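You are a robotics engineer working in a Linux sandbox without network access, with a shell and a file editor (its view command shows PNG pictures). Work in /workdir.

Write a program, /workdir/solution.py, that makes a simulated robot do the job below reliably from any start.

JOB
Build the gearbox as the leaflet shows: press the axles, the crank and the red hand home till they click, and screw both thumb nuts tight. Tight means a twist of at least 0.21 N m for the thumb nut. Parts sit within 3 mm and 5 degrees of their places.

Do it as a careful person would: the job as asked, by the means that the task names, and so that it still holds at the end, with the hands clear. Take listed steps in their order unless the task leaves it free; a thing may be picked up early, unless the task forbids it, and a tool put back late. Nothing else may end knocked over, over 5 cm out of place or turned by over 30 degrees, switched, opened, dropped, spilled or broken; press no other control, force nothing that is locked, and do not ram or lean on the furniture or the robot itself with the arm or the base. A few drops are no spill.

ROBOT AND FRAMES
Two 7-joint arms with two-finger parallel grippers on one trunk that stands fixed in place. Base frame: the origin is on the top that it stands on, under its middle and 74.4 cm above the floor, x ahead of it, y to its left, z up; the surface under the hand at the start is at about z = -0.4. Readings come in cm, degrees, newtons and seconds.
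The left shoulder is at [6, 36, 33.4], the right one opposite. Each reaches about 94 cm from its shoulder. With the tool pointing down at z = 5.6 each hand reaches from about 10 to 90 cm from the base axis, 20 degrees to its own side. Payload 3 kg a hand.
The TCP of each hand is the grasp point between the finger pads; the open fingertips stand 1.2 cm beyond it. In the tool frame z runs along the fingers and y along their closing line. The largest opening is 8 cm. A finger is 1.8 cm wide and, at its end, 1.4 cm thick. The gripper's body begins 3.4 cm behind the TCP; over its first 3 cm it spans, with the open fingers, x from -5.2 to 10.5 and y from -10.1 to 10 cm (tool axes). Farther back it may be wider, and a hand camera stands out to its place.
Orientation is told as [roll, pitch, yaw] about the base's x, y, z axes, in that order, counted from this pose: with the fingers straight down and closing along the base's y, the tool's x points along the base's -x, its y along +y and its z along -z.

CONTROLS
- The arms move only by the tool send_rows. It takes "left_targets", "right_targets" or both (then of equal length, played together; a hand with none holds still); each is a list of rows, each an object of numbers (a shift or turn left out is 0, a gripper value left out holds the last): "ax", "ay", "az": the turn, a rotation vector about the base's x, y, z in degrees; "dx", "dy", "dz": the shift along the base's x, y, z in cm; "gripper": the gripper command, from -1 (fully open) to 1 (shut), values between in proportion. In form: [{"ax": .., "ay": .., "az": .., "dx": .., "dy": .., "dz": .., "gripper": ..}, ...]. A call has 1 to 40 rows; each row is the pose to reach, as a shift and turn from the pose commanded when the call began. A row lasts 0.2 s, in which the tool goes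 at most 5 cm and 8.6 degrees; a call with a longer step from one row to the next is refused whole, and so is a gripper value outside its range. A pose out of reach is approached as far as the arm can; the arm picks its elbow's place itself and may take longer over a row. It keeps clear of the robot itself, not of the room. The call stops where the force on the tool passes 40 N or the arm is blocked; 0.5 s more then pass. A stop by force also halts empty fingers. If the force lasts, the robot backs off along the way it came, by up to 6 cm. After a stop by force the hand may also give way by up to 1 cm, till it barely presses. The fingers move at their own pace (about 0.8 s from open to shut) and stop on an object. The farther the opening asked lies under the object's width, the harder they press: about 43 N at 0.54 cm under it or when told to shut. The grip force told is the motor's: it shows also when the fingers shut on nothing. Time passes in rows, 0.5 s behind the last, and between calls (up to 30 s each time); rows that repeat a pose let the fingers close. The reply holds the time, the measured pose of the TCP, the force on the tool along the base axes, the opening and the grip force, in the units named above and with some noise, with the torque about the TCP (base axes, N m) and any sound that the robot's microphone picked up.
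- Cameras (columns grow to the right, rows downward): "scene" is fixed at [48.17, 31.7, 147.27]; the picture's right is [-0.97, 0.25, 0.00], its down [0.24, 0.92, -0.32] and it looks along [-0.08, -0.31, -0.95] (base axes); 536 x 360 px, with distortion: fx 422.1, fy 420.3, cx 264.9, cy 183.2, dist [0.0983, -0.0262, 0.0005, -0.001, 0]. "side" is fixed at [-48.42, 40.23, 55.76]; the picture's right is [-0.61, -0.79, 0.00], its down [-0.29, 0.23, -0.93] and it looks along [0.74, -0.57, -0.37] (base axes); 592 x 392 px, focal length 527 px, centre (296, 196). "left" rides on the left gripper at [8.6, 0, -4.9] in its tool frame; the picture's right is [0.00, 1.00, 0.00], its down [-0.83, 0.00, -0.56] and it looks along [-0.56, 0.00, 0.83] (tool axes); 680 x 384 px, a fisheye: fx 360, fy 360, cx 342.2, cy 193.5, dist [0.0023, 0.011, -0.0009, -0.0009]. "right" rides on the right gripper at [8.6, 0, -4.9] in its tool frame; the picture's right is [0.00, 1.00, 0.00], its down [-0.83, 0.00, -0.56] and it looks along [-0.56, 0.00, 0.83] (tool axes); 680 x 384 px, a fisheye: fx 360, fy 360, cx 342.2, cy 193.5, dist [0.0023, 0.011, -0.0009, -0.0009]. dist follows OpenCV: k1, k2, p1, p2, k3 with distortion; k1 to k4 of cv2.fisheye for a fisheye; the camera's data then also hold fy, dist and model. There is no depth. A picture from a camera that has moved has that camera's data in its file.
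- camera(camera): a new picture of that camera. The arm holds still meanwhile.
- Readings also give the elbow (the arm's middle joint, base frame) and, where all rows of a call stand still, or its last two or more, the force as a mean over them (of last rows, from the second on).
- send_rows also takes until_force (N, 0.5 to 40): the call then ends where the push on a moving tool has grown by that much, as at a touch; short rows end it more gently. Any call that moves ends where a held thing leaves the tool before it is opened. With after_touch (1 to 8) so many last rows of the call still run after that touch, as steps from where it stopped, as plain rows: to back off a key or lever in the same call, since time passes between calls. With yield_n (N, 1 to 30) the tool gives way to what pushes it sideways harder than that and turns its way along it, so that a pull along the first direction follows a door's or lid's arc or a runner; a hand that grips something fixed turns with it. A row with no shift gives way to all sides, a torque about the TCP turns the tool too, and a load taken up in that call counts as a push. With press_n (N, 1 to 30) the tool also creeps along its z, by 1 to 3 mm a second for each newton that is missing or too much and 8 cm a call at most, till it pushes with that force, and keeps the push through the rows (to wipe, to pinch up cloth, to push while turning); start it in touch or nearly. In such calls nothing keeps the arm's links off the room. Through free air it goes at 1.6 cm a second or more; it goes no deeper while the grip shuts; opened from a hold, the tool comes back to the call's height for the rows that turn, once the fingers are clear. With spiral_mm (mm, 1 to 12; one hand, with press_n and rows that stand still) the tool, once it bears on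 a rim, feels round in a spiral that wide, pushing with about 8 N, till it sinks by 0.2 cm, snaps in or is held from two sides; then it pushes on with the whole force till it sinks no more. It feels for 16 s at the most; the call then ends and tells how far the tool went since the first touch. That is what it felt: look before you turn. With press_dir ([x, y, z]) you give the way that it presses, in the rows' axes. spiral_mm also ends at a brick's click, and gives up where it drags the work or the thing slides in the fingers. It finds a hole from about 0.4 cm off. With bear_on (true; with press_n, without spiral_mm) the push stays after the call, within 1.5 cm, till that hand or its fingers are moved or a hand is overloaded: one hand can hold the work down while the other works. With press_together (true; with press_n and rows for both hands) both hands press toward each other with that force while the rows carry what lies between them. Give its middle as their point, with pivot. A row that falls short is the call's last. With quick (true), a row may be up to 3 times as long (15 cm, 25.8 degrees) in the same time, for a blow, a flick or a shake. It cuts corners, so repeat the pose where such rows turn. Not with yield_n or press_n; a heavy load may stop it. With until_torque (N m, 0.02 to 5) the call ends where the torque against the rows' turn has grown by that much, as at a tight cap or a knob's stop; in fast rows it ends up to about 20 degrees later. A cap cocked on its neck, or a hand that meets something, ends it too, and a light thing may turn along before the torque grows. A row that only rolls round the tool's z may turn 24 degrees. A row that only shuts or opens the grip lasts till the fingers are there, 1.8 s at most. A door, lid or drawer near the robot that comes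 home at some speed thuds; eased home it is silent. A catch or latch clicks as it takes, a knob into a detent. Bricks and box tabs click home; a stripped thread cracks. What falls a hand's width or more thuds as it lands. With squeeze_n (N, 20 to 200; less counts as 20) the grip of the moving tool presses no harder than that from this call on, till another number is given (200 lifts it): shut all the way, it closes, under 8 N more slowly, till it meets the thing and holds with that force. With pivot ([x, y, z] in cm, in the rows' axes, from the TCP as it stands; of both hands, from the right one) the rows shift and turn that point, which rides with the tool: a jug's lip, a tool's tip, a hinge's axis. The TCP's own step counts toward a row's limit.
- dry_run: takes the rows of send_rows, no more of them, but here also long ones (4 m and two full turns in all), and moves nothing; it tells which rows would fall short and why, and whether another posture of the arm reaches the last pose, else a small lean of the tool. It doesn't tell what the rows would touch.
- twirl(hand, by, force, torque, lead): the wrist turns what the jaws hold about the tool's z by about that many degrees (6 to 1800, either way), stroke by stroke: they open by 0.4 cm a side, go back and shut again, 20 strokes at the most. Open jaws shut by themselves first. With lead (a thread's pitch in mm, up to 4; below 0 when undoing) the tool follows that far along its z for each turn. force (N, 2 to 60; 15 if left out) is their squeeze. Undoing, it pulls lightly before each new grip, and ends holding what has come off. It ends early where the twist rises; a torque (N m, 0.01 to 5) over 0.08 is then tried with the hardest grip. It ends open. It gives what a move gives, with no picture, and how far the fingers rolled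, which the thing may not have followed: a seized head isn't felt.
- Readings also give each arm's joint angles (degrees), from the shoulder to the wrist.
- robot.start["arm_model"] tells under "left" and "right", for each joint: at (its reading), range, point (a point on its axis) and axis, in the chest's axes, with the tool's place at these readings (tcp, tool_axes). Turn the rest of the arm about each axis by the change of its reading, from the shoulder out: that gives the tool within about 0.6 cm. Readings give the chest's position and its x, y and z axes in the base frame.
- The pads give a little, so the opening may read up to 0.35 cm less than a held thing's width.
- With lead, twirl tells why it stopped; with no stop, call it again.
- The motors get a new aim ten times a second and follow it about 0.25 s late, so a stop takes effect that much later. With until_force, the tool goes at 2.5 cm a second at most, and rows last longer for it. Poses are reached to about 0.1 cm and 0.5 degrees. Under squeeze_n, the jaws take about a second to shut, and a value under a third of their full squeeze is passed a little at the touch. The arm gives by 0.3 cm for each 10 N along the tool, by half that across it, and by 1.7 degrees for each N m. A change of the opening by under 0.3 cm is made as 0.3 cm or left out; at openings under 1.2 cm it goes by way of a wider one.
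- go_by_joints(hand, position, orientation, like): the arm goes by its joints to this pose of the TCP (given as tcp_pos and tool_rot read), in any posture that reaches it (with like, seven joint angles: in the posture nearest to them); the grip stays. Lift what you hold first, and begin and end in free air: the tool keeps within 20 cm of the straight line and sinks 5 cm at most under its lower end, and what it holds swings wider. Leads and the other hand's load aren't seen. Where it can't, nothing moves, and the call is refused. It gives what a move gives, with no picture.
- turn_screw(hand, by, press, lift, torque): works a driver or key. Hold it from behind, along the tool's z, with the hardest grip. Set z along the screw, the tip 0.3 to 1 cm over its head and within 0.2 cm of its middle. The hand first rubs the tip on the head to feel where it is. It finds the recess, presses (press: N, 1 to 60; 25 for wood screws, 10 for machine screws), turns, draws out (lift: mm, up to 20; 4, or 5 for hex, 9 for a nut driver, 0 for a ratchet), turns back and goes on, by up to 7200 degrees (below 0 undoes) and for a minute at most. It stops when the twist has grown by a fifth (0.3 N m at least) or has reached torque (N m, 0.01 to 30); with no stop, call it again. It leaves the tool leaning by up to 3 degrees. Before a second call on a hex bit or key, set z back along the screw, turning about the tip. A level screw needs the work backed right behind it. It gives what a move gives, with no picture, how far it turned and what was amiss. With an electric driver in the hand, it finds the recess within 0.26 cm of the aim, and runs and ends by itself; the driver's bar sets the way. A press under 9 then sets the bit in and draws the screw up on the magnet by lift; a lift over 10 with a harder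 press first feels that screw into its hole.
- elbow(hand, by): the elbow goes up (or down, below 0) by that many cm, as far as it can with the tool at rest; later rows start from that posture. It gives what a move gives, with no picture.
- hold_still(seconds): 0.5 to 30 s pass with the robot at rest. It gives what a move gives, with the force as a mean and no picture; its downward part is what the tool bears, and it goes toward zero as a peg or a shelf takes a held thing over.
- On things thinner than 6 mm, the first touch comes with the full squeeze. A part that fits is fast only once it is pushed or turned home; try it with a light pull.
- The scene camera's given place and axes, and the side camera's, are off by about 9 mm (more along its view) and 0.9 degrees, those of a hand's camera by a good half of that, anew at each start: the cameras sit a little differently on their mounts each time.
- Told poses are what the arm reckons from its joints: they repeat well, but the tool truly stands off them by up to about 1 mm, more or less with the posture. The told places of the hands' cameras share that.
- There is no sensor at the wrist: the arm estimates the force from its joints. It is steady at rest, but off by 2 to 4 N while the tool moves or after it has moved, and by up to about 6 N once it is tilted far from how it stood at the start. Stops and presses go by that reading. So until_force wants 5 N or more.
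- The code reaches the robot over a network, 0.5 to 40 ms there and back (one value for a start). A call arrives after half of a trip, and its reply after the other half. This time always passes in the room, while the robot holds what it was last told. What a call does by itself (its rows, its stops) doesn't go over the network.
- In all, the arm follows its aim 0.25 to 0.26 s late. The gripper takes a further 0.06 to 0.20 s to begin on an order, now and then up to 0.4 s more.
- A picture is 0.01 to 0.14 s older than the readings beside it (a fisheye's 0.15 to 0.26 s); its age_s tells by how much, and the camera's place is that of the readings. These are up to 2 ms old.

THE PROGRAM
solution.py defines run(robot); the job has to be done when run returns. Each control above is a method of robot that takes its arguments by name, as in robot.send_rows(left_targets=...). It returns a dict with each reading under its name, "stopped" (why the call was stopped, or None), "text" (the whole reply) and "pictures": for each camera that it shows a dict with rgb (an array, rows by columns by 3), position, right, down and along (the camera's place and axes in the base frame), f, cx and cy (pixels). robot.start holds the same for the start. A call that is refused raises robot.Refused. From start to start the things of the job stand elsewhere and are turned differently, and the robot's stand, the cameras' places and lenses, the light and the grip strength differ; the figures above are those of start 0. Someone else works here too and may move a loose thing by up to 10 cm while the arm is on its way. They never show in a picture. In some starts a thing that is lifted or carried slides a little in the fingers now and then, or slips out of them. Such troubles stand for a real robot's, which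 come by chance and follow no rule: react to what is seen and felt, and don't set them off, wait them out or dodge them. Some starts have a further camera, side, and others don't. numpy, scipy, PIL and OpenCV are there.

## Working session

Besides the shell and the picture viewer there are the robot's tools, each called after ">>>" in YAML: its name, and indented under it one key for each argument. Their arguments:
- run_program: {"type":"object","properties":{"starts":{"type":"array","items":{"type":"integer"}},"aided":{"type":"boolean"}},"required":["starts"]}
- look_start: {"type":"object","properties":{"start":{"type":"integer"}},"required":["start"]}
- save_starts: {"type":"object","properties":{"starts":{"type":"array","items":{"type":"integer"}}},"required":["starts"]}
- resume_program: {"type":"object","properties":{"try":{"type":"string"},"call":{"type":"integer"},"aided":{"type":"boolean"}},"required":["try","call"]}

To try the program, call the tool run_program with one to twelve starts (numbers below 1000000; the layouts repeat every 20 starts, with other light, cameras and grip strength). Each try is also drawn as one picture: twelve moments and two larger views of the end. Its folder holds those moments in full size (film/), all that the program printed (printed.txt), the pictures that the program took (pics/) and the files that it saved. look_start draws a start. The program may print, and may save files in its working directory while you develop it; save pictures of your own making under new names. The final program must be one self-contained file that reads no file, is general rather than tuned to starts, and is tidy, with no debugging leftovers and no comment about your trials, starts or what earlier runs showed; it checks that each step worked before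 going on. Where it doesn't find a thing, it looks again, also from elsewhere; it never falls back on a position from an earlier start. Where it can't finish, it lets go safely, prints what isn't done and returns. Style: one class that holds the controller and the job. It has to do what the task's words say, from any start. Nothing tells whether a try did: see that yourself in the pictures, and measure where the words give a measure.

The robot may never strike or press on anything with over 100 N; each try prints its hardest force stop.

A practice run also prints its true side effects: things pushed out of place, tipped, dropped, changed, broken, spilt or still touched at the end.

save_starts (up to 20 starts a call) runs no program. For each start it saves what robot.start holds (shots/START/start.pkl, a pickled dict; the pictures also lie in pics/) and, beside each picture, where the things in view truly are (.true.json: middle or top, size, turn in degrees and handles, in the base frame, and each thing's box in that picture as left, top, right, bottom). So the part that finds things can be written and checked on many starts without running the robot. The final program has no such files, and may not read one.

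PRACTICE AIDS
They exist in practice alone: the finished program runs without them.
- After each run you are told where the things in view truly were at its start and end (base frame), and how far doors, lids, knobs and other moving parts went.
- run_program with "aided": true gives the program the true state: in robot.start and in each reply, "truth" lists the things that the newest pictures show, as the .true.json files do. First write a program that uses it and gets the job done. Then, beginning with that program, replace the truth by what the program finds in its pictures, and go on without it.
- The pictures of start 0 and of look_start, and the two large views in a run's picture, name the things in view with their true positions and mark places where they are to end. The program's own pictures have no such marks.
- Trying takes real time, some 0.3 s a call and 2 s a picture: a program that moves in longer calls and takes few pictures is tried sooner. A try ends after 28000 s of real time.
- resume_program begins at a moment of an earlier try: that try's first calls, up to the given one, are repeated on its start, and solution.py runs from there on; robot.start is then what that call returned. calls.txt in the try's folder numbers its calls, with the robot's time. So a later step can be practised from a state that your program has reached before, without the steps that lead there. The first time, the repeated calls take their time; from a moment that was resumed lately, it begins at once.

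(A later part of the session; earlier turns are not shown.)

```bash
cd /workdir && cat src/30_kin.py
```

```text
    # ================================================================== geometry
    @staticmethod
    def pose(at=(0, 0, 0), yaw=0.0, pitch=0.0, roll=0.0):
        matrix = np.eye(4)
        matrix[:3, :3] = Rotation.from_euler("xyz", (roll, pitch, yaw), degrees=True).as_matrix()
        matrix[:3, 3] = at
        return matrix

    @staticmethod
    def shifted(pose, by):
        moved = pose.copy()
        moved[:3, 3] += by
        return moved

    @classmethod
    def raised(cls, pose, by):
        return cls.shifted(pose, (0, 0, by))

    @staticmethod
    def apply(pose, points):
        return np.asarray(points, float) @ pose[:3, :3].T + pose[:3, 3]

    @staticmethod
    def heading(vector):
        return float(np.degrees(np.arctan2(vector[1], vector[0])))

    @staticmethod
    def toward(angle):
        return np.array([np.cos(np.radians(angle)), np.sin(np.radians(angle)), 0.0])

    @staticmethod
    def wrap(angle, period=360.0):
        return (angle + period / 2) % period - period / 2

    @staticmethod
    def apart(first, second):
        """Distance of two places as seen from above."""
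        return float(np.hypot(first[0] - second[0], first[1] - second[1]))

    # ================================================================== kinematics
    def frames(self, hand, joints):
        """Frames of the shoulder, the seven links and the tool, for each row of joint readings."""
        angles = np.radians(np.atleast_2d(joints) * self.JOINT_SIGN[hand] + self.JOINT_ZERO)
        chain = [np.tile(self.shifted(np.eye(4), self.shoulder[hand]), (len(angles), 1, 1))]
        for angle, (length, twist, offset) in zip(angles.T, self.LINKS):
            flat = 1 - abs(twist)
            turn = np.tile(np.eye(4), (len(angles), 1, 1))
            turn[:, 0, 0] = turn[:, 1, 1] = np.cos(angle)
            turn[:, 1, 0], turn[:, 0, 1], turn[:, 2, 3] = np.sin(angle), -np.sin(angle), offset
            link = np.array([[1, 0, 0, length], [0, flat, -twist, 0], [0, twist, flat, 0], [0, 0, 0, 1]])
            chain.append(chain[-1] @ link @ turn)
        chain.append(chain[-1] @ self.raised(np.diag([-1.0, -1, 1, 1]), self.TOOL_LENGTH))
        return np.stack(chain, 1)

    def postures(self, hand, tool):
        """All postures for a tool pose, by branch and by the swing of the wrist about the tool's axis.

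        Returns their joint readings (NaN where there is none) and their swings; 0 is the plain posture.
        """
        upper, bend, fore, crook = self.LINKS[2][2], self.LINKS[3][0], self.LINKS[4][2], self.LINKS[6][0]
        axis = tool[:3, 2]
        line = tool[:3, 3] - self.TOOL_LENGTH * axis - self.shoulder[hand]
        plain = np.cross(axis, (-line[1], line[0], 0))
        plain /= np.linalg.norm(plain)
        swing = np.radians(np.arange(-180, 180, 5))[:, None]
        x6 = np.cos(swing) * plain + np.sin(swing) * np.cross(axis, plain)
        wrist = line - crook * x6
        first, second = np.hypot(upper, bend), np.hypot(fore, bend)

        def dot(a, b):
            return (a * b).sum(-1, keepdims=True)

        found = []
        with np.errstate(invalid="ignore"):
            q4 = (np.arccos((first ** 2 + second ** 2 - dot(wrist, wrist)) / (2 * first * second))
                  - np.pi - np.arctan2(bend, upper) - np.arctan2(bend, fore))
            across = upper * np.sin(q4) + bend * np.cos(q4) - bend
            along = upper * np.cos(q4) - bend * np.sin(q4) + fore
            out, up = dot(wrist, x6), -dot(wrist, axis)
            q7 = np.arctan2(dot(x6, tool[:3, 1]), -dot(x6, tool[:3, 0]))
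            for flip, mirror in product((1, -1), repeat=2):
                q6 = (np.arctan2(out, up) + flip * np.arccos(along / np.hypot(out, up))) % (2 * np.pi)
                y4, x5 = np.sin(q6) * x6 - np.cos(q6) * axis, np.cos(q6) * x6 + np.sin(q6) * axis
                x4 = (wrist - along * y4) / across
                q5 = np.arctan2(-dot(x5, np.cross(x4, y4)), dot(x5, x4))
                x3, z3 = np.cos(q4) * x4 - np.sin(q4) * y4, np.sin(q4) * x4 + np.cos(q4) * y4
                q1, q2 = np.arctan2(mirror * z3[:, 1:2], mirror * z3[:, :1]), mirror * np.arccos(z3[:, 2:])
                y2 = np.hstack([-np.sin(q1), np.cos(q1), 0 * q1])
                q3 = np.arctan2(dot(x3, y2), dot(x3, np.cross(y2, z3)))
                found.append(np.hstack([q1, q2, q3, q4, q5, q6, q7]))
        joints = (np.degrees(np.vstack(found)) - self.JOINT_ZERO) * self.JOINT_SIGN[hand]
        middle = self.limits[hand][6].mean()
        joints[:, 6] = middle + self.wrap(joints[:, 6] - middle)
        return joints, np.tile(np.degrees(swing[:, 0]), 4)

    def slack(self, hand, joints):
        """How far each joint is from its nearer end."""
        return np.minimum(joints - self.limits[hand][:, 0], self.limits[hand][:, 1] - joints)

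    def joints(self, hand):
        return np.array(self.state[f"{hand}_joint angles"], float)

    def tool(self, hand):
        return self.pose(self.state[f"{hand}_tcp_pos"], *self.state[f"{hand}_tool_rot"][::-1]) @ self.DOWN

    def opening(self, hand):
        return float(self.state[f"{hand}_opening"])

    def force(self, hand):
        return np.array(self.state[f"{hand}_ft_force"], float)

    def other(self, hand):
        return self.HANDS[hand == self.HANDS[0]]

    # ================================================================== collision checks
    def tool_balls(self, tools, opening, load=()):
        """Balls over the gripper, its fingers and its load, for each tool pose."""
        finger = np.array([(-0.3, 0.7, 0.45, 0.75), (0.3, 0.7, 0.45, 0.75), (0, 1.0, -0.7, 1.0), (0, 1.7, -2.4, 1.2)])
        finger[:, 1] += opening / 2
        local = np.vstack([self.PALM, finger, finger * (1, -1, 1, 1), np.reshape(load, (-1, 4))])
        centres = np.einsum("nij,bj->nbi", tools[:, :3, :3], local[:, :3]) + tools[:, None, :3, 3]
        return centres, local[:, 3]

    def arm_balls(self, frames):
        links = frames[:, self.ARM[:, 0].astype(int)]
        return np.einsum("nbij,bj->nbi", links[..., :3, :3], self.ARM[:, 1:4]) + links[..., :3, 3], self.ARM[:, 4]

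    def robot_balls(self, hand, joints):
        """Rows of centre and radius that cover an arm and its gripper in one posture."""
        frames = self.frames(hand, joints)
        return np.vstack([np.c_[centres[0], radii]
                          for centres, radii in (self.arm_balls(frames), self.tool_balls(frames[:, -1], 8.0))])

    @staticmethod
    def ball_gap(centres, radii, others, other_radii):
        offsets = centres[:, :, None] - others[..., None, :, :]
        return (np.sqrt(np.einsum("...i,...i", offsets, offsets)) - radii[:, None] - other_radii).min((1, 2))

    @staticmethod
    def block_gaps(points, blocks):
        x, y, yaw, half_length, half_width, rounding, top = blocks.T
        dx, dy = points[:, :1] - x, points[:, 1:2] - y
        cos, sin = np.cos(np.radians(yaw)), np.sin(np.radians(yaw))
        beside = np.hypot(np.maximum(np.abs(dx * cos + dy * sin) - half_length, 0),
                          np.maximum(np.abs(dy * cos - dx * sin) - half_width, 0)) - rounding
        return np.hypot(np.maximum(beside, 0), np.maximum(points[:, 2:] - top, 0)).min(1, initial=99)

    def room_gap(self, centres, radii, blocks):
        """Least distance of each set of balls from the table, the walls, the leaflet and the things."""
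        height = centres[..., 2] - self.table
        feet = centres[..., :2] - self.LEAN * height[..., None] * self.backward
        leaflet = np.maximum(0.93 * self.margin[self.cells(feet)] - 0.7 - 0.05 * height, height - self.LEAFLET_TOP)
        gaps = np.min([height + 0.3, leaflet, -(centres[..., :2] @ self.walls[:, :2].T + self.walls[:, 2]).max(-1)], 0)
        if len(blocks):
            low = centres[..., 2] - radii < blocks[:, -1].max() + 4
            gaps[low] = np.minimum(gaps[low], self.block_gaps(centres[low], blocks))
        return (gaps - radii).min(1)

    def clearance(self, hand, joints, scene, opening, load=()):
        """Room to spare in each posture: below zero something would be touched."""
        frames = self.frames(hand, joints)
        arm, arm_radii = self.arm_balls(frames)
        tool, tool_radii = self.tool_balls(frames[:, -1], opening, load)
        link = self.ARM[:, 0]
        trunk, outer, wrist = link <= 2, link >= 3, link >= 5
        other, mast = ((balls[:, :3], balls[:, 3]) for balls in (scene.balls, self.MAST))
        return np.min([
            self.room_gap(tool, tool_radii, scene.blocks) - 0.2,
            self.room_gap(arm[:, outer], arm_radii[outer], scene.blocks) - 1.5,
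            self.ball_gap(tool, tool_radii, arm[:, trunk], arm_radii[trunk]) - 1.6,
            self.ball_gap(arm[:, wrist], arm_radii[wrist], arm[:, trunk], arm_radii[trunk]) - 2.0,
            self.ball_gap(tool, tool_radii, *other) - 2.8,
            self.ball_gap(arm[:, outer], arm_radii[outer], *other) - 3.5,
            self.ball_gap(tool, tool_radii, *mast) + 0.3,
            self.ball_gap(arm[:, outer], arm_radii[outer], *mast) - 1.0], 0)

    def scene(self, hand, blocks=None):
        """What an arm has to keep clear of: the things and the other arm, or some blocks and that arm parked."""
        other = self.other(hand)
        if blocks is None:
            return SimpleNamespace(balls=self.robot_balls(other, self.joints(other)), blocks=self.blocks())
        return SimpleNamespace(balls=self.robot_balls(other, self.rest_posture(other)), blocks=blocks)

    def widen_room(self, places):
        """The room is convex, so everything between places known to be free is free too."""
        points = np.vstack([self.free, places])
        hull = ConvexHull(points)
        self.free = points[hull.vertices]
        self.walls = hull.equations - (0, 0, 2.0)
        lengths = np.linalg.norm(points[hull.simplices[:, 0]] - points[hull.simplices[:, 1]], axis=1)
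        self.backward = self.walls[(lengths * (self.walls[:, 0] > 0.7)).argmax(), :2]

    # ================================================================== planning
    def rest_posture(self, hand):
        """The arm drawn in and up, and turned as far away from the other as the walls allow."""
        postures = np.array([(inward, -30, 0, 90, 0, 130, 0) for inward in range(-40, 41, 10)], float)
        room = self.room_gap(*self.tool_balls(self.frames(hand, postures)[:, -1], 8.0), ())
        return postures[np.minimum(room, 3).argmax()]

    def usable(self, hand, joints):
        """Which postures keep away from the joints' ends, from a stretched elbow and from a flipped wrist."""
        return (self.slack(hand, joints).min(1) > 1.5) & (joints[:, 3] > 38) & (np.abs(joints[:, 4]) < 110)

    def nearest_posture(self, hand, tool, like):
        joints = self.postures(hand, tool)[0]
        joints = joints[self.usable(hand, joints)]
        return joints[np.abs(joints - like).sum(1).argmin()] if len(joints) else None

    def trace(self, hand, joints, tools, scene, opening):
        """The postures in which an arm follows some tool poses, as far as it can."""
        postures = [joints]
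        for tool in tools:
            joints = self.nearest_posture(hand, tool, joints)
            if (joints is None or np.abs(joints - postures[-1]).max() > 35
                    or self.clearance(hand, joints, scene, opening)[0] < 0):
                break
            postures.append(joints)
        return postures[1:]

    def stations(self, hand, options, blocks=None):
        """Yields those options whose short way the tool can follow, the easiest first.

        Each gets its hand, the posture at the head of its way, and a cost for strain and tight room.
        """
        rated, scene, done = [], self.scene(hand, blocks), set()
        fixed = np.vstack([scene.balls + (0, 0, 0, 3), self.MAST])
        for option in options:
            centres, radii = self.tool_balls(np.array(option.way), option.opening)
            if self.room_gap(centres, radii, scene.blocks).min() < 0.2:
                continue
            room = min((self.block_gaps(centres[-1], scene.blocks) - radii).min(),
                       self.ball_gap(centres, radii, fixed[:, :3], fixed[:, 3]).min() / 6)
            joints, swing = self.postures(hand, option.way[-1])
            strain = (np.minimum(np.abs(swing) / 20, 2.5) + np.abs(joints[:, 2]) / 120
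                      + np.maximum(1 - self.slack(hand, joints) / (12, 12, 12, 5, 12, 8, 25), 0).sum(1)
                      + np.maximum(65 - joints[:, 3], 0) / 20 + 1.5 * np.clip(1 - room, 0, 1)
                      + sum(1.5 * (np.abs(joints - barred).max(1) < 30) for barred in self.barred[hand]))
            cost = option.cost + strain + np.abs(joints - self.joints(hand)).max(1) / 900
            order = np.flatnonzero(self.usable(hand, joints) & (strain < self.MOST_STRAIN))
            order = order[cost[order].argsort()]
            rated += [(cost[order[rank]], option, joints[order[rank]]) for rank in (0, 1, 4, 7, 12) if rank < len(order)]
        for cost, option, joints in sorted(rated, key=lambda row: row[0]):
            postures = [] if id(option) in done else self.trace(hand, joints, option.way[::-1], scene, option.opening)
            if len(postures) == len(option.way):
                done.add(id(option))
                yield SimpleNamespace(**{**vars(option), "hand": hand, "joints": postures[-1], "cost": cost})

    def route(self, hand, goal):
        """Postures that lead to the goal by straight joint moves without touching anything, or None."""
        start, scene, opening = self.joints(hand), self.scene(hand), self.opening(hand)
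        load = self.load.balls if self.carries(hand) else ()
        nodes = [start, goal]
        for end in (start, goal):
            tool = self.frames(hand, end)[0, -1]
            facing = self.heading(tool[:3, 3] - self.shoulder[hand])
            for (lean, fold), spin in product(((-8, 140), (-5, 115), (-30, 140), (20, 105), (3, 143), (12, 128)),
                                              (start[6], goal[6])):
                nodes.append([-self.SIDE[hand] * facing, lean, 0, fold, 0, 180 - lean - fold, spin])
            for out, up in product((-10, 0, 6, 12), (0, 7, 14)):
                near = self.nearest_posture(hand, self.shifted(tool, self.toward(facing) * out + (0, 0, up)), end)
                if near is not None and (out or up):
                    nodes.append(near)
        mix = self.random.random((120, 1))
        nodes = np.vstack([nodes, start + mix * (goal - start) + self.random.normal(0, 22, (120, 7))])
        room = self.clearance(hand, nodes, scene, opening, load)
        keep = (room > 1.0) & (self.slack(hand, nodes).min(1) > 2) & (nodes[:, 3] > 35)
        keep[:2] = True
        nodes, room = nodes[keep], room[keep]
        length = np.linalg.norm((nodes[:, None] - nodes) * (1, 1, 0.7, 0.8, 0.4, 0.4, 0.2), axis=2) + 15
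        length[:, 2:] += 10 * np.maximum(3 - room[2:], 0)
        if len(load):
            length += 3 * np.maximum(self.frames(hand, nodes)[:, -1, 2, 3] - 18, 0)
        cleared = set()
        for _ in range(400):
            before = dijkstra(length, indices=0, return_predecessors=True)[1]
            if before[1] < 0:
                break
            path = [1]
            while path[0]:
                path.insert(0, before[path[0]])
            for a, b in zip(path, path[1:]):
                if (a, b) not in cleared:
                    share = np.linspace(0, 1, int(length[a, b] / 2))
                    wanted = np.minimum(np.minimum(room[a] + 2 * share, room[b] + 2 * (1 - share)) - 0.4, 1.5)
                    between = nodes[a] + share[:, None] * (nodes[b] - nodes[a])
                    if (self.clearance(hand, between, scene, opening, load) < wanted).any():
                        length[a, b] = 0
                        break
                    cleared.add((a, b))
            else:
                return nodes[path[1:]]
        return None

    # ================================================================== moves
    def call(self, control, **arguments):
        """Runs one of the robot's controls, keeps its readings and watches the part that a hand carries."""
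        self.state = getattr(self.robot, control)(**arguments)
        if self.load:
            hand, part = self.load.hand, self.load.part
            if abs(self.opening(hand) - self.load.width) > 0.4:
                self.aim[hand], self.load.width = self.tool(hand), self.opening(hand)
                self.load = self.load if self.squeezes(hand) else None
                raise self.Setback(f"the {part.name} slipped", part)
            if self.squeezes(hand):
                part.pose = self.tool(hand) @ self.load.held

    def squeezes(self, hand):
        return self.opening(hand) > 0.3 and self.state[f"{hand}_finger_force"] > 5

    def carries(self, hand):
        return bool(self.load) and self.load.hand == hand

    def go_to(self, stations):
        """Takes an arm to the first of some stations that it gets to, with the other arm out of the way."""
        for station in islice(stations, 4):
            hand = station.hand
            if not self.carries(hand) and abs(self.opening(hand) - station.opening) > 0.15:
                self.grip(hand, station.opening)
            self.park(self.other(hand))
            if self.travel(hand, station.joints):
                return station
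            self.barred[hand].append(station.joints)
        raise self.Setback("the arm did not get there")

    def travel(self, hand, goal):
        """Takes an arm to a posture through free air; tells whether it got there."""
        if np.abs(goal - self.joints(hand)).max() < 0.3:
            return True
        route = self.route(hand, goal)
        for posture in () if route is None else route:
            before = self.joints(hand)
            if not self.swing(hand, posture):
                self.swing(hand, before)
                return False
        return route is not None

    def swing(self, hand, posture, halvings=3):
        """One straight joint move, made in halves if the tool's path bulges or sags, or is long under a load."""
        start = self.joints(hand)
        tools = self.frames(hand, np.linspace(start, posture, 11))[:, -1]
        path, tool = tools[:, :3, 3], tools[-1]
        bulge = np.linalg.norm(path - np.linspace(path[0], path[-1], 11), axis=1).max()
        if halvings and (bulge > 16 or path[:, 2].min() < path[[0, -1], 2].min() - 3.5
                         or self.carries(hand) and self.apart(path[0], path[-1]) > 25):
            return all(self.swing(hand, stop, halvings - 1) for stop in ((start + posture) / 2, posture))
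        turn = Rotation.from_matrix((tool @ self.DOWN)[:3, :3]).as_euler("xyz", degrees=True)
        try:
            self.call("go_by_joints", hand=hand, position=tool[:3, 3].tolist(), orientation=turn.tolist(),
                      like=posture.tolist())
        except self.robot.Refused:
            count = int(np.abs(posture - start).sum() / 3) + 2
            tools = self.frames(hand, np.linspace(start, posture, count))[1:, -1]
            return all(self.follow(hand, tools[first:first + 40]) for first in range(0, len(tools), 40))
        return self.arrived(hand, tool)

    def arrived(self, hand, goal):
        """Whether the last move reached its goal; notes the pose from which the next rows count."""
        miss = np.linalg.norm(self.tool(hand)[:3, 3] - goal[:3, 3])
        give = self.GIVE * np.linalg.norm(self.force(hand))
        there = not self.state["stopped"] and miss < 0.3 + 1.5 * give
        self.aim[hand] = goal if there else self.tool(hand)
        return there

    def park(self, hand):
        posture = self.rest_posture(hand)
        return np.abs(self.joints(hand) - posture).max() < 5 or self.travel(hand, posture)

    @staticmethod
    def difference(goal, start):
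        """The shift and the turn that lead from one pose to another."""
        turn = Rotation.from_matrix(goal[:3, :3] @ start[:3, :3].T).as_rotvec(degrees=True)
        return np.r_[goal[:3, 3] - start[:3, 3], turn]

    def rows(self, hand, poses):
        ways = (self.difference(pose, self.aim[hand]).tolist() for pose in poses)
        return {f"{hand}_targets": [dict(zip(("dx", "dy", "dz", "ax", "ay", "az"), way)) for way in ways]}

    def follow(self, hand, poses, **options):
        """Leads the tool through some poses, one for each row; tells whether it got to the last."""
        self.call("send_rows", **self.rows(hand, poses), **options)
        return self.arrived(hand, poses[-1])

    def move(self, hand, goal, pace=2.5, **options):
        """Moves the tool straight to a pose, so far in each row; tells whether it got there."""
        way = self.difference(goal, self.aim[hand])
        count = int(np.clip(np.ceil(max(np.linalg.norm(way[:3]) / pace, np.linalg.norm(way[3:]) / 8)), 1, 40))
        return self.follow(hand, [self.nudged(self.aim[hand], way * (row + 1) / count) for row in range(count)], **options)

    def above(self, hand, pose):
        return self.tool(hand)[2, 3] - pose[2, 3]

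    def lower(self, hand, goal, pace, force=7):
        """Goes down to a pose, unless a touch stops the tool twice at one height; returns how far over it that is."""
        last = np.inf
        for _ in range(8):
            if self.move(hand, goal, pace, until_force=force) or self.above(hand, goal) > last - 0.1:
                break
            last = self.above(hand, goal)
            self.move(hand, self.raised(goal, last + 0.25))
        return self.above(hand, goal)

    def grip(self, hand, opening, **options):
        self.call("send_rows", **{f"{hand}_targets": [{"gripper": float(np.clip(1 - opening / 4, -1, 1))}]}, **options)
```

```bash
cd /workdir && cat src/50_plan.py
```

```text
    # ================================================================== choosing how to take a part
    def way_to(self, tool, lift=3.0):
        """The way by which the tool comes down to a pose, and leaves it."""
        above = self.raised(tool, lift)
        return [self.shifted(above, -4 * tool[:3, 2]), above, tool]

    def holds(self, part):
        """Ways to close the fingers on a part: its pose, the pads' place in it, their heading, its width, a cost."""
        kind = part.kind
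        for pose in (part.pose, part.pose @ self.pose((0, 0, kind.height), roll=180))[:kind.ends]:
            facing = self.heading(pose[:3, 2])
            if kind.ends == 2 and pose[2, 2] < -0.5:
                continue
            if abs(pose[2, 2]) > 0.995 or part.name == "bridge":
                for shift, skew in product(kind.shifts, kind.skews):
                    yield pose, (shift, 0, kind.grip), self.heading(pose[:3, 0]) + skew, kind.width, abs(shift) / 6
            elif part.name == "crank" or pose[2, 2] < -0.5:
                line = self.toward(facing + 90) @ pose[:3, :3]
                across = kind.corners @ line
                yield pose, line * (across.min() + across.max()) / 2 + (0, 0, 1.45), facing, np.ptp(across), 0
            else:
                yield pose, (0, 0, kind.grip + 0.3), facing, kind.width, 0
            for skew in (0, 30, -30) if abs(pose[2, 2]) < 0.2 else ():
                yield pose, (0, 0, kind.top / 2), facing + 90 + skew, kind.top + abs(skew) / 40, abs(skew) / 40

    def grasps(self, part, tilt, play=0.0):
        """The holds of a part as options for the tool, which leans about the fingers' closing line."""
        floor = max(self.apply(part.pose, part.kind.corners)[:, 2].min(), self.table)
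        lift = max([3] + [self.table + step.entry + 0.5 - floor for step in self.steps if self.on_pin(part, step)])
        for (pose, pads, yaw, width, cost), turn in product(self.holds(part), (0, 180)):
            tool = self.pose(self.apply(pose, pads), yaw + turn, tilt) @ self.DOWN
            corner = 0.85 * abs(tool[2, 2]) + 0.9 * abs(tool[2, 0])
            tool[2, 3] = max(tool[2, 3] + (corner - 0.85) * (pose[2, 2] > 0.995), floor + 0.05 + corner)
            tool = self.shifted(tool, -self.PAD * tool[:3, 2])
            yield SimpleNamespace(part=part, pose=pose, held=np.linalg.inv(tool) @ pose, width=width, tilt=tilt,
                                  way=self.way_to(tool, lift), opening=min(width + play, 8), cost=cost + abs(tilt) / 50)

    def pickups(self, hand, part, tilt, blocks):
        """The stations at which a hand can take a part; of a round one that stands, only the best."""
        alike = part.kind.turns == 1 and abs(part.pose[2, 2]) > 0.995
        for play in (1.8, 0.7):
            found = list(islice(self.stations(hand, self.grasps(part, tilt, play), blocks), 1 if alike else None))
            if found:
                break
        return found

    def seat(self, step, turn=0.0):
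        return self.pose((step.x, 0, step.home), turn)

    def on_pin(self, part, step):
        """Whether a part is, at any depth, on the pin or in the hole of a step."""
        pose = np.linalg.inv(self.base.pose) @ part.pose
        return pose[2, 2] > 0.95 and self.apart(pose[:3, 3], (step.x, 0)) < 0.8 and pose[2, 3] < step.entry - 0.1

    def approach(self, step, held, turn):
        """Tool poses for a step: over its hole or pin, at its mouth, and as far down as the hand may follow."""
        home = self.base.pose @ self.seat(step, turn) @ np.linalg.inv(held)
        mouth = self.raised(home, step.entry - step.home)
        return [self.raised(mouth, 3), mouth, self.raised(home, max(self.table + step.entry - 2.9 - home[2, 3], 0))]

    def deliveries(self, hand, step, held, blocks):
        """Yields the stations at which a hand that holds a part so can do a step, the best first."""
        kind = self.kinds[step.name]
        turns = {1: range(0, 360, 15), 2: (0, 180)}.get(kind.turns, (0,)) if self.rightable(held) else ()
        return self.stations(hand, [SimpleNamespace(way=self.approach(step, held, turn), opening=kind.width + 1,
                                                    turn=turn, cost=max(0.6 + held[2, 2], 0)) for turn in turns], blocks)

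    @staticmethod
    def rightable(held):
        """Whether leaning the tool brings a part that is held so upright."""
        return held[2, 2] < -0.05 and abs(held[1, 2]) < 0.2

    def free_spots(self, part, hands, blocks):
        """Yields bare places of the table, some way apart; first the roomy ones near the part and in easy reach."""
        spots = np.array(list(product(range(4, 70, 2), range(-84, 85, 2), [self.table])))
        room = np.min([self.block_gaps(spots, blocks), self.margin[self.cells(spots)] - 6, np.hypot(*spots.T[:2]) - 16,
                       cv2.distanceTransform(self.wood, cv2.DIST_L2, 5)[self.cells(spots)]], 0) - part.kind.width / 2
        strain = np.max([np.abs(np.hypot(*(spots - self.shoulder[hand]).T[:2]) - 52) for hand in hands], 0)
        cost = np.linalg.norm(spots - part.pose[:3, 3], axis=1) - 8 * np.minimum(room, 6) + 5 * np.maximum(strain - 16, 0)
        cost[(room < 2) | (strain > 28)] = np.inf
        while cost.min() < np.inf:
            spot = spots[cost.argmin()]
            cost[np.linalg.norm(spots - spot, axis=1) < 5] = np.inf
            yield spot

    def setdowns(self, pickup, held, taker):
        """Yields stations at which a held part can be put down for a hand to take it anew: upright, or else lying."""
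        part, kind = pickup.part, pickup.part.kind
        blocks, outline = self.blocks(part, True), self.balls(kind)[:, :3]
        pitches = {np.degrees(np.arctan2(held[0, 2], -held[2, 2])).clip(-41, 66), pickup.tilt, -24, 50, 57}
        leans = {pitch: np.degrees(np.arccos((self.pose(pitch=pitch) @ self.DOWN @ held)[2, 2].clip(-1, 1))) for pitch in pitches}
        standing = {pitch: lean / 40 for pitch, lean in leans.items() if lean < kind.sway}
        lying = {pitch: 3 + abs(lean - 90) / 40 for pitch, lean in leans.items()
                 if abs(lean - 90) < 20 and (pitch == pickup.tilt or abs(held[1, 2]) < 0.2)}
        for costs, hand, tilt in (standing, taker.hand, taker.tilt), (lying, taker.hand, -20), (lying, pickup.hand, -20):
            for spot in islice(self.free_spots(part, (pickup.hand, hand), blocks), 40 * bool(costs)):
                options = []
                for pitch, turn in product(costs, range(0, 360, 30)):
                    tool = self.pose(yaw=self.heading(pickup.way[-1][:3, 1]) + turn, pitch=pitch) @ self.DOWN
                    foot = self.apply(tool @ held, kind.corners)[:, 2].min()
                    tool[:3, 3] = (*(spot - (tool @ held)[:3, 3])[:2], self.table + 0.1 - foot)
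                    under = self.apply(tool @ held, outline) * (1, 1, 0)
                    if self.block_gaps(under, blocks).min() > 2 and self.wood[self.cells(under)].all():
                        options.append(SimpleNamespace(way=self.way_to(tool), opening=min(pickup.width + 1.2, 8),
                                                       cost=costs[pitch]))
                for station in islice(self.stations(pickup.hand, options, blocks), 1 + 3 * (kind.turns > 1)):
                    station.pose = station.way[-1] @ held
                    if costs is standing:
                        station.pose = self.pose((*station.pose[:2, 3], self.table), self.heading(station.pose[:3, 0]))
                    onward = self.pickups(hand, self.part(part.name, station.pose, 1), tilt, blocks)
                    if any(self.rightable(each.held) for each in onward):
                        yield station

    def takers(self, step, blocks):
        """For each hand that can do a step with a part taken upright, the easiest lean of its tool."""
        model = self.part(step.name, self.pose((0, 0, self.table)), 1)
        for hand in self.HANDS:
            best = SimpleNamespace(cost=np.inf)
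            for tilt in self.TILTS:
                for grasp in islice(self.grasps(model, tilt), 1 if model.kind.turns == 1 else None):
                    for delivery in islice(self.deliveries(hand, step, grasp.held, blocks), int(grasp.cost < best.cost)):
                        if grasp.cost + 1.5 * delivery.cost < best.cost:
                            best = SimpleNamespace(hand=hand, tilt=tilt, cost=grasp.cost + 1.5 * delivery.cost)
            if best.cost < np.inf:
                yield best

    def plan(self, step, parts):
        """The best pickup of one of some parts for a step, and the taker for whom to put it down first, if any."""
        least, best, pickups = np.inf, None, []
        for part in parts:
            blocks = self.blocks(part)
            for tilt, hand in product(self.TILTS + (-10, -24) * bool(part.pose[2, 2] < 0.95), self.HANDS):
                for pickup in self.pickups(hand, part, tilt, blocks) if abs(tilt) / 50 + 0.2 < least else ():
                    pickups.append(pickup)
                    for delivery in islice(self.deliveries(hand, step, pickup.held, blocks), 1):
                        cost = pickup.cost + 1.5 * delivery.cost + 4 * (pickup.pose[2, 2] < 0.995 and part.kind.sway > 0)
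                        if cost < least and pickup.width == part.kind.width:
                            least, best = cost, (pickup, None)
        takers = list(self.takers(step, self.blocks(parts[0]))) if least > 1.5 else []
        for pickup, taker in sorted(product(pickups, takers), key=lambda pair: (
                not self.rightable(pair[0].held), pair[0].cost + pair[1].cost)):
            cost = 1.2 + pickup.cost + taker.cost
            if cost + 0.3 + 3 * (not self.rightable(pickup.held)) < least:
                for setdown in islice(self.setdowns(pickup, pickup.held, taker), 1):
                    if cost + setdown.cost < least:
                        least, best = cost + setdown.cost, (pickup, taker)
        if not best:
            raise self.Setback(f"no hand gets at the {step.name}", parts[0])
        return best
```

```bash
cd /workdir && cat src/60_handle.py
```

```text
    # ================================================================== taking and putting down
    def balls(self, kind):
        """Balls over a part, in its own frame."""
        corners = kind.corners
        points = np.vstack([corners[::max(len(corners) // 24, 1)], *(corners[:8] * (part, 1, 1) for part in (1, 0.6, 0.2))])
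        return np.c_[points, np.full(len(points), 0.6)]

    def pick(self, pickup):
        """Looks at a part from close by, takes it and lifts it."""
        hand, part, kind = pickup.hand, pickup.part, pickup.part.kind
        self.go_to([pickup])
        view = self.look(hand)
        pose = self.refit([view], kind, part.pose, (24, 14, 8, 5, 4))
        agreement = self.agreement(view, self.shape(kind, pose), pose)
        if agreement is None:
            pose = part.pose
        elif agreement < 0.3:
            raise self.Setback(f"the {part.name} is not where it was", part)
        correction = pose @ np.linalg.inv(part.pose)
        pickup.way, part.pose = correction @ np.array(pickup.way), correction @ pickup.pose
        if self.move(hand, pickup.way[1]) and self.lower(hand, pickup.way[2], 0.5, 10) < 0.35:
            self.grip(hand, 0, squeeze_n=200)
        if not self.squeezes(hand) or abs(self.opening(hand) - pickup.width) > (0.4 if part.pose[2, 2] > 0.995 else 1):
            self.release(hand, pickup.opening, pickup.way)
            raise self.Setback(f"the fingers missed the {part.name}", part)
        held, balls = np.linalg.inv(self.tool(hand)) @ part.pose, self.balls(kind)
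        held[1, 3] = pickup.held[1, 3]
        balls[:, :3] = self.apply(held, balls[:, :3])
        self.load = SimpleNamespace(hand=hand, part=part, pickup=pickup, held=held, balls=balls, width=self.opening(hand))
        self.move(hand, pickup.way[1], 0.6)
        self.move(hand, pickup.way[0])

    def release(self, hand, opening, way):
        """Opens the fingers and goes back up a way."""
        self.load = None
        self.grip(hand, opening)
        for pose in way[-2::-1]:
            self.move(hand, pose, 1.5)

    def put_down(self, stations):
        """Puts the carried part down at the first of some stations that the arm gets to."""
        part = self.load.part
        station = self.go_to(stations)
        self.move(station.hand, station.way[1])
        self.lower(station.hand, station.way[2], 0.3)
        self.release(station.hand, station.opening, station.way)
        part.pose = station.pose

    def let_go(self):
        """Puts what a hand still carries back where it was taken, or else down where the hand is."""
        try:
            if self.load:
                self.put_down([self.load.pickup] * 2)
        except self.Setback:
            if self.load:
                hand, self.load = self.load.hand, None
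                way = [self.aim[hand], self.raised(self.aim[hand], self.table + 1.3 - self.aim[hand][2, 3])]
                self.lower(hand, way[1], 0.5)
                self.release(hand, self.opening(hand) + 1.2, way)

    # ================================================================== fitting
    def support(self, view, shape, pose):
        """The share of a shape's outline that lies on an edge in a picture."""
        rows = self.edges(view, shape, np.linalg.inv(pose) @ self.camera(view), 3)
        return np.sum((rows[:, 8] > 0.5) & (np.abs(rows[:, 7]) < 1.5)) / (len(rows) + 1)

    def sight_base(self, hand):
        """Corrects the base's pose by a picture from close by, and returns that."""
        view, shape = self.look(hand), self.base.kind.shape
        self.base.pose[2, 3] = self.table
        near, far = (self.fit([view], shape, self.base.pose, (0.3, 0.3, 0.1, 0, 0, 0.7), reaches)
                     for reaches in ((6, 3, 2), (20, 12, 6, 3, 2)))
        self.base.pose = far if self.support(view, shape, far) > 1.3 * self.support(view, shape, near) + 0.03 else near
        return view

    def thread(self, step):
        """Brings the carried part over its hole or pin, lowers it as far as it goes freely, and lets go."""
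        hand, part, held = self.load.hand, self.load.part, self.load.held
        station = self.go_to(self.deliveries(hand, step, held, self.blocks()))
        self.sight_base(hand)
        over, mouth, _ = self.approach(step, held, station.turn)
        self.move(hand, self.raised(mouth, 1.2))
        if self.lower(hand, self.raised(mouth, -0.7), 0.12) > 0.5:
            self.call("send_rows", **{f"{hand}_targets": [{}] * 3}, press_n=9, spiral_mm=5, press_dir=[0, 0, -1])
            self.aim[hand] = self.tool(hand)
            if self.above(hand, mouth) > -0.15:
                self.move(hand, over)
                raise self.Setback(f"the {part.name} did not go on", self.base)
        aside = (self.aim[hand] - mouth)[:3, 3] * (1, 1, 0)
        for turn in (0, 5, -5, 10, -10, 2) if step.how == "mesh" else (0,):
            end = self.shifted(self.approach(step, held, station.turn + turn)[2], aside)
            if turn:
                self.move(hand, self.raised(end, self.above(hand, end) + 0.3), 0.15)
            if self.lower(hand, end, 0.2) < 0.3:
                break
        self.release(hand, part.kind.width + 1, [self.raised(self.aim[hand], -self.above(hand, over)), end])

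    def either_hand(self, options, x):
        """Yields stations of both hands at a place along the base, where they may touch what stands there."""
        blocks, place = self.blocks(), self.apply(self.base.pose, (x, 0, 0))
        blocks = blocks[np.hypot(*(blocks[:, :2] - place[:2]).T) > 0.8]
        away = {hand: np.linalg.norm(self.tool(hand)[:3, 3] - place) / 80 for hand in self.HANDS}
        return merge(*(self.stations(hand, options, blocks) for hand in self.HANDS),
                     key=lambda station: station.cost + away[station.hand])

    def feel(self, x, top, straddle=0.0, press=False):
        """Lowers the fingertips on to a place along the base, and may press there till it clicks.

        Returns by how much they stay higher than the top that is expected.
        """
        options = []
        for yaw, tilt in product(range(0, 360, 15), self.TILTS):
            local = self.pose((x, 0, top), yaw, tilt) @ self.DOWN @ self.pose((0.8 * np.sign(tilt), 0, -1.2))
            options.append(SimpleNamespace(way=[self.raised(self.base.pose @ local, up) for up in (4.5, 0.2)],
                                           local=local, opening=straddle, cost=abs(tilt) / 25))
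        station = self.go_to(self.either_hand(options, x))
        hand = station.hand
        self.sight_base(hand)
        self.base.pose[2, 3] = self.table
        goal = self.base.pose @ station.local
        if self.lower(hand, self.raised(goal, 1), 0.4) < 0.2:
            self.lower(hand, self.raised(goal, -0.7), 0.1)
        high = self.above(hand, goal)
        for force in (10, 17, 24, 30, 35) if press and -0.3 < high < 1.4 else ():
            drift = (self.tool(hand) - self.aim[hand])[:3, 3] * (1, 1, 0)
            self.move(hand, self.shifted(self.raised(goal, high - self.GIVE * force), -drift), 0.1)
            high = self.above(hand, goal)
            if self.state.get("heard"):
                break
        self.move(hand, self.raised(goal, 4.5), 1.5)
        return high

    def free_turn(self, hand, poses, blocks):
        """How many of some poses the tool can go through from where it is."""
        postures = self.trace(hand, self.joints(hand), poses, self.scene(hand, blocks), self.opening(hand))
        short = re.search(r"row (\d+)", self.robot.dry_run(**self.rows(hand, poses))["text"])
        return max(min(len(postures), int(short[1]) - 2 if short else len(poses)), 0)

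    def screw(self, step, high):
        """Runs a nut that stands so high down its stud, stroke by stroke; tells whether it came tight."""
        nut = self.part("nut", self.base.pose @ self.seat(step), 1)

        def turned(tool, angle, up=0.0):
            return nut.pose @ self.pose((0, 0, max(up, 0.05)), -angle) @ np.linalg.inv(nut.pose) @ tool

        options = [grasp for tilt in self.TILTS for grasp in self.grasps(nut, tilt, 0.8)]
        for option in options:
            option.way = [self.raised(option.way[-1], 4)] + [turned(option.way[-1], angle) for angle in (0, 20, 0, -20, 0)]
            option.cost *= 3
        station = self.go_to(self.either_hand(options, step.x))
        hand, tool, blocks = station.hand, station.way[-1], self.blocks()
        blocks = blocks[np.hypot(*(blocks[:, :2] - nut.pose[:2, 3]).T) > 0.8]
        if self.lower(hand, turned(tool, 0, high), 0.5) > 0.3:
            return False
        first, last = (sign * 8 * self.free_turn(hand, [turned(tool, sign * angle, high) for angle in range(8, 121, 8)], blocks)
                       for sign in (-1, 1))

        def turn_to(angle, pace, lead=0.0, **options):
            start = -self.heading((self.aim[hand] @ np.linalg.inv(tool))[:3, 0])
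            angles = np.linspace(start, angle, int(np.clip(np.ceil(abs(angle - start) / pace), 1, 40)) + 1)[1:]
            self.follow(hand, [turned(tool, each, high - lead * (each - start) / 360) for each in angles], **options)
            return (-self.heading((self.tool(hand) @ np.linalg.inv(tool))[:3, 0]) - start) / 360

        resisted = 0
        for _ in range(150 if last - first > 20 else 0):
            turn_to(first, 8)
            turn_to(first + 4, 2)
            self.grip(hand, 0, squeeze_n=200)
            high -= self.PITCH * turn_to(first + 16, 1.5, until_torque=self.TIGHT)
            resisted = resisted + 1 if "torque" in (self.state["stopped"] or "") else 0
            if not resisted:
                high -= self.PITCH * turn_to(last, 8, self.PITCH, squeeze_n=20, until_torque=1.5 * self.TIGHT)
            self.grip(hand, station.opening)
            if resisted == 2 or high < -0.5:
                break
        self.move(hand, self.raised(self.aim[hand], 3.5), 1.5)
        return resisted == 2

    def settle(self, part, step):
        """Presses or screws home a part that is on its pin, as its step asks, and checks that it sits at its height."""
        kind, seat = part.kind, self.base.pose @ self.seat(step)
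        if "collar" in part.name:
            hand = min(self.HANDS, key=lambda hand: np.linalg.norm((self.tool(hand) - seat)[:3, 3]))
            seen = (self.agreement(self.look(hand), kind.shape, seat) or 0) > 0.55
            high = 0 if seen or self.belief(self.inspect(seat[:3, 3], 3), kind, seat) > 0.45 else -9
        else:
            high = self.feel(step.x, step.home + kind.top, kind.straddle, step.how == "press")
        if step.how == "screw" and -0.3 < high < 1.5:
            if not self.screw(step, high):
                raise self.Setback("the nut did not come tight")
            high = self.feel(step.x, step.home + kind.top, kind.straddle)
        turn = self.heading((np.linalg.inv(seat) @ part.pose)[:3, 0])
        part.pose = self.raised(seat @ self.pose(yaw=turn), high if high > -0.3 else 12)
        if high < -0.3:
            raise self.Setback(f"the {part.name} is not at its place", part)
        part.stuck = high > (0.2 if step.how == "press" else 0.3)
        if part.stuck:
            raise self.Setback(f"the {part.name} sits {high * 10:.0f} mm high")
        part.seat = self.seat(step, turn)

    # ================================================================== the job
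    def recover(self, setback, step):
        """Empties the hand and finds again what a setback has put in doubt."""
        print(f"Setback: {setback.args[0]}.")
        things = [self.load.part] if self.load else []
        things += [thing for thing in setback.args[1:] if not (things and thing is things[0])]
        self.let_go()
        for thing in things:
            holders = [holder for holder in self.loose("holder") if self.in_holder(thing, holder.pose)]
            seat = self.base.pose @ self.seat(step)
            if thing is self.base:
                self.locate(thing)
            elif not self.on_pin(thing, step):
                for holder in holders:
                    self.locate(holder)
                self.locate(thing, [thing.found] + [self.raised(seat, up) for up in np.arange(0, step.entry - step.home, 0.4)])

    def attempt(self, step, early=False):
        """Takes a step one move further; tells whether it is done."""
        if not self.loose(step.name):
            self.search([], [step.name], True)
        parts = self.loose(step.name)
        if not parts:
            raise self.Setback(f"the {step.name} was not found")
        threaded = [part for part in parts if self.on_pin(part, step)]
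        if threaded and not threaded[0].stuck:
            self.settle(threaded[0], step)
            return True
        pickup, taker = self.plan(step, threaded or parts)
        pickup.part.found, pickup.part.stuck = pickup.part.pose, False
        self.pick(pickup)
        if taker:
            self.put_down(self.setdowns(pickup, self.load.held, taker))
        else:
            self.thread(step)
        return False

    def make_room(self, step):
        """Moves a part away that no hand would get at once the gearbox stands; tells whether none is left."""
        ways = list(product(self.TILTS, self.HANDS))
        for part in self.loose(step.name) if step.name != "axle" else ():
            later, now = self.blocks(part, True), self.blocks(part)
            if not any(self.pickups(hand, part, tilt, later) for tilt, hand in ways):
                for pickup in (pickup for tilt, hand in ways for pickup in self.pickups(hand, part, tilt, now)[:2]):
                    taker = SimpleNamespace(hand=pickup.hand, tilt=0)
                    if next(self.setdowns(pickup, pickup.held, taker), None):
                        part.found = part.pose
                        self.pick(pickup)
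                        self.put_down(self.setdowns(pickup, self.load.held, taker))
                        return False
        return True

    def persist(self, action, step):
        """Repeats an action until it is done, recovering from its setbacks."""
        self.barred = {hand: [] for hand in self.HANDS}
        for _ in range(16):
            try:
                if action(step):
                    return
            except self.Setback as setback:
                self.recover(setback, step)
        raise self.Setback(f"too many tries at the {step.name}")

    def build(self):
        """Does the leaflet's steps in their order, and tells what is left if it cannot finish."""
        left = list(self.steps)
        try:
            self.survey()
            for step in self.steps:
                self.persist(self.make_room, step)
            while left:
                self.persist(self.attempt, left[0])
                left.pop(0)
            print("The gearbox is built.")
        except (self.Setback, self.robot.Refused) as trouble:
            print(f"Stopped: {trouble.args[0]}. Not done: {', '.join(step.name for step in left)}.")
            self.let_go()
        for hand in self.HANDS:
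            self.park(hand)


def run(robot):
    GearboxBuilder(robot).build()
```

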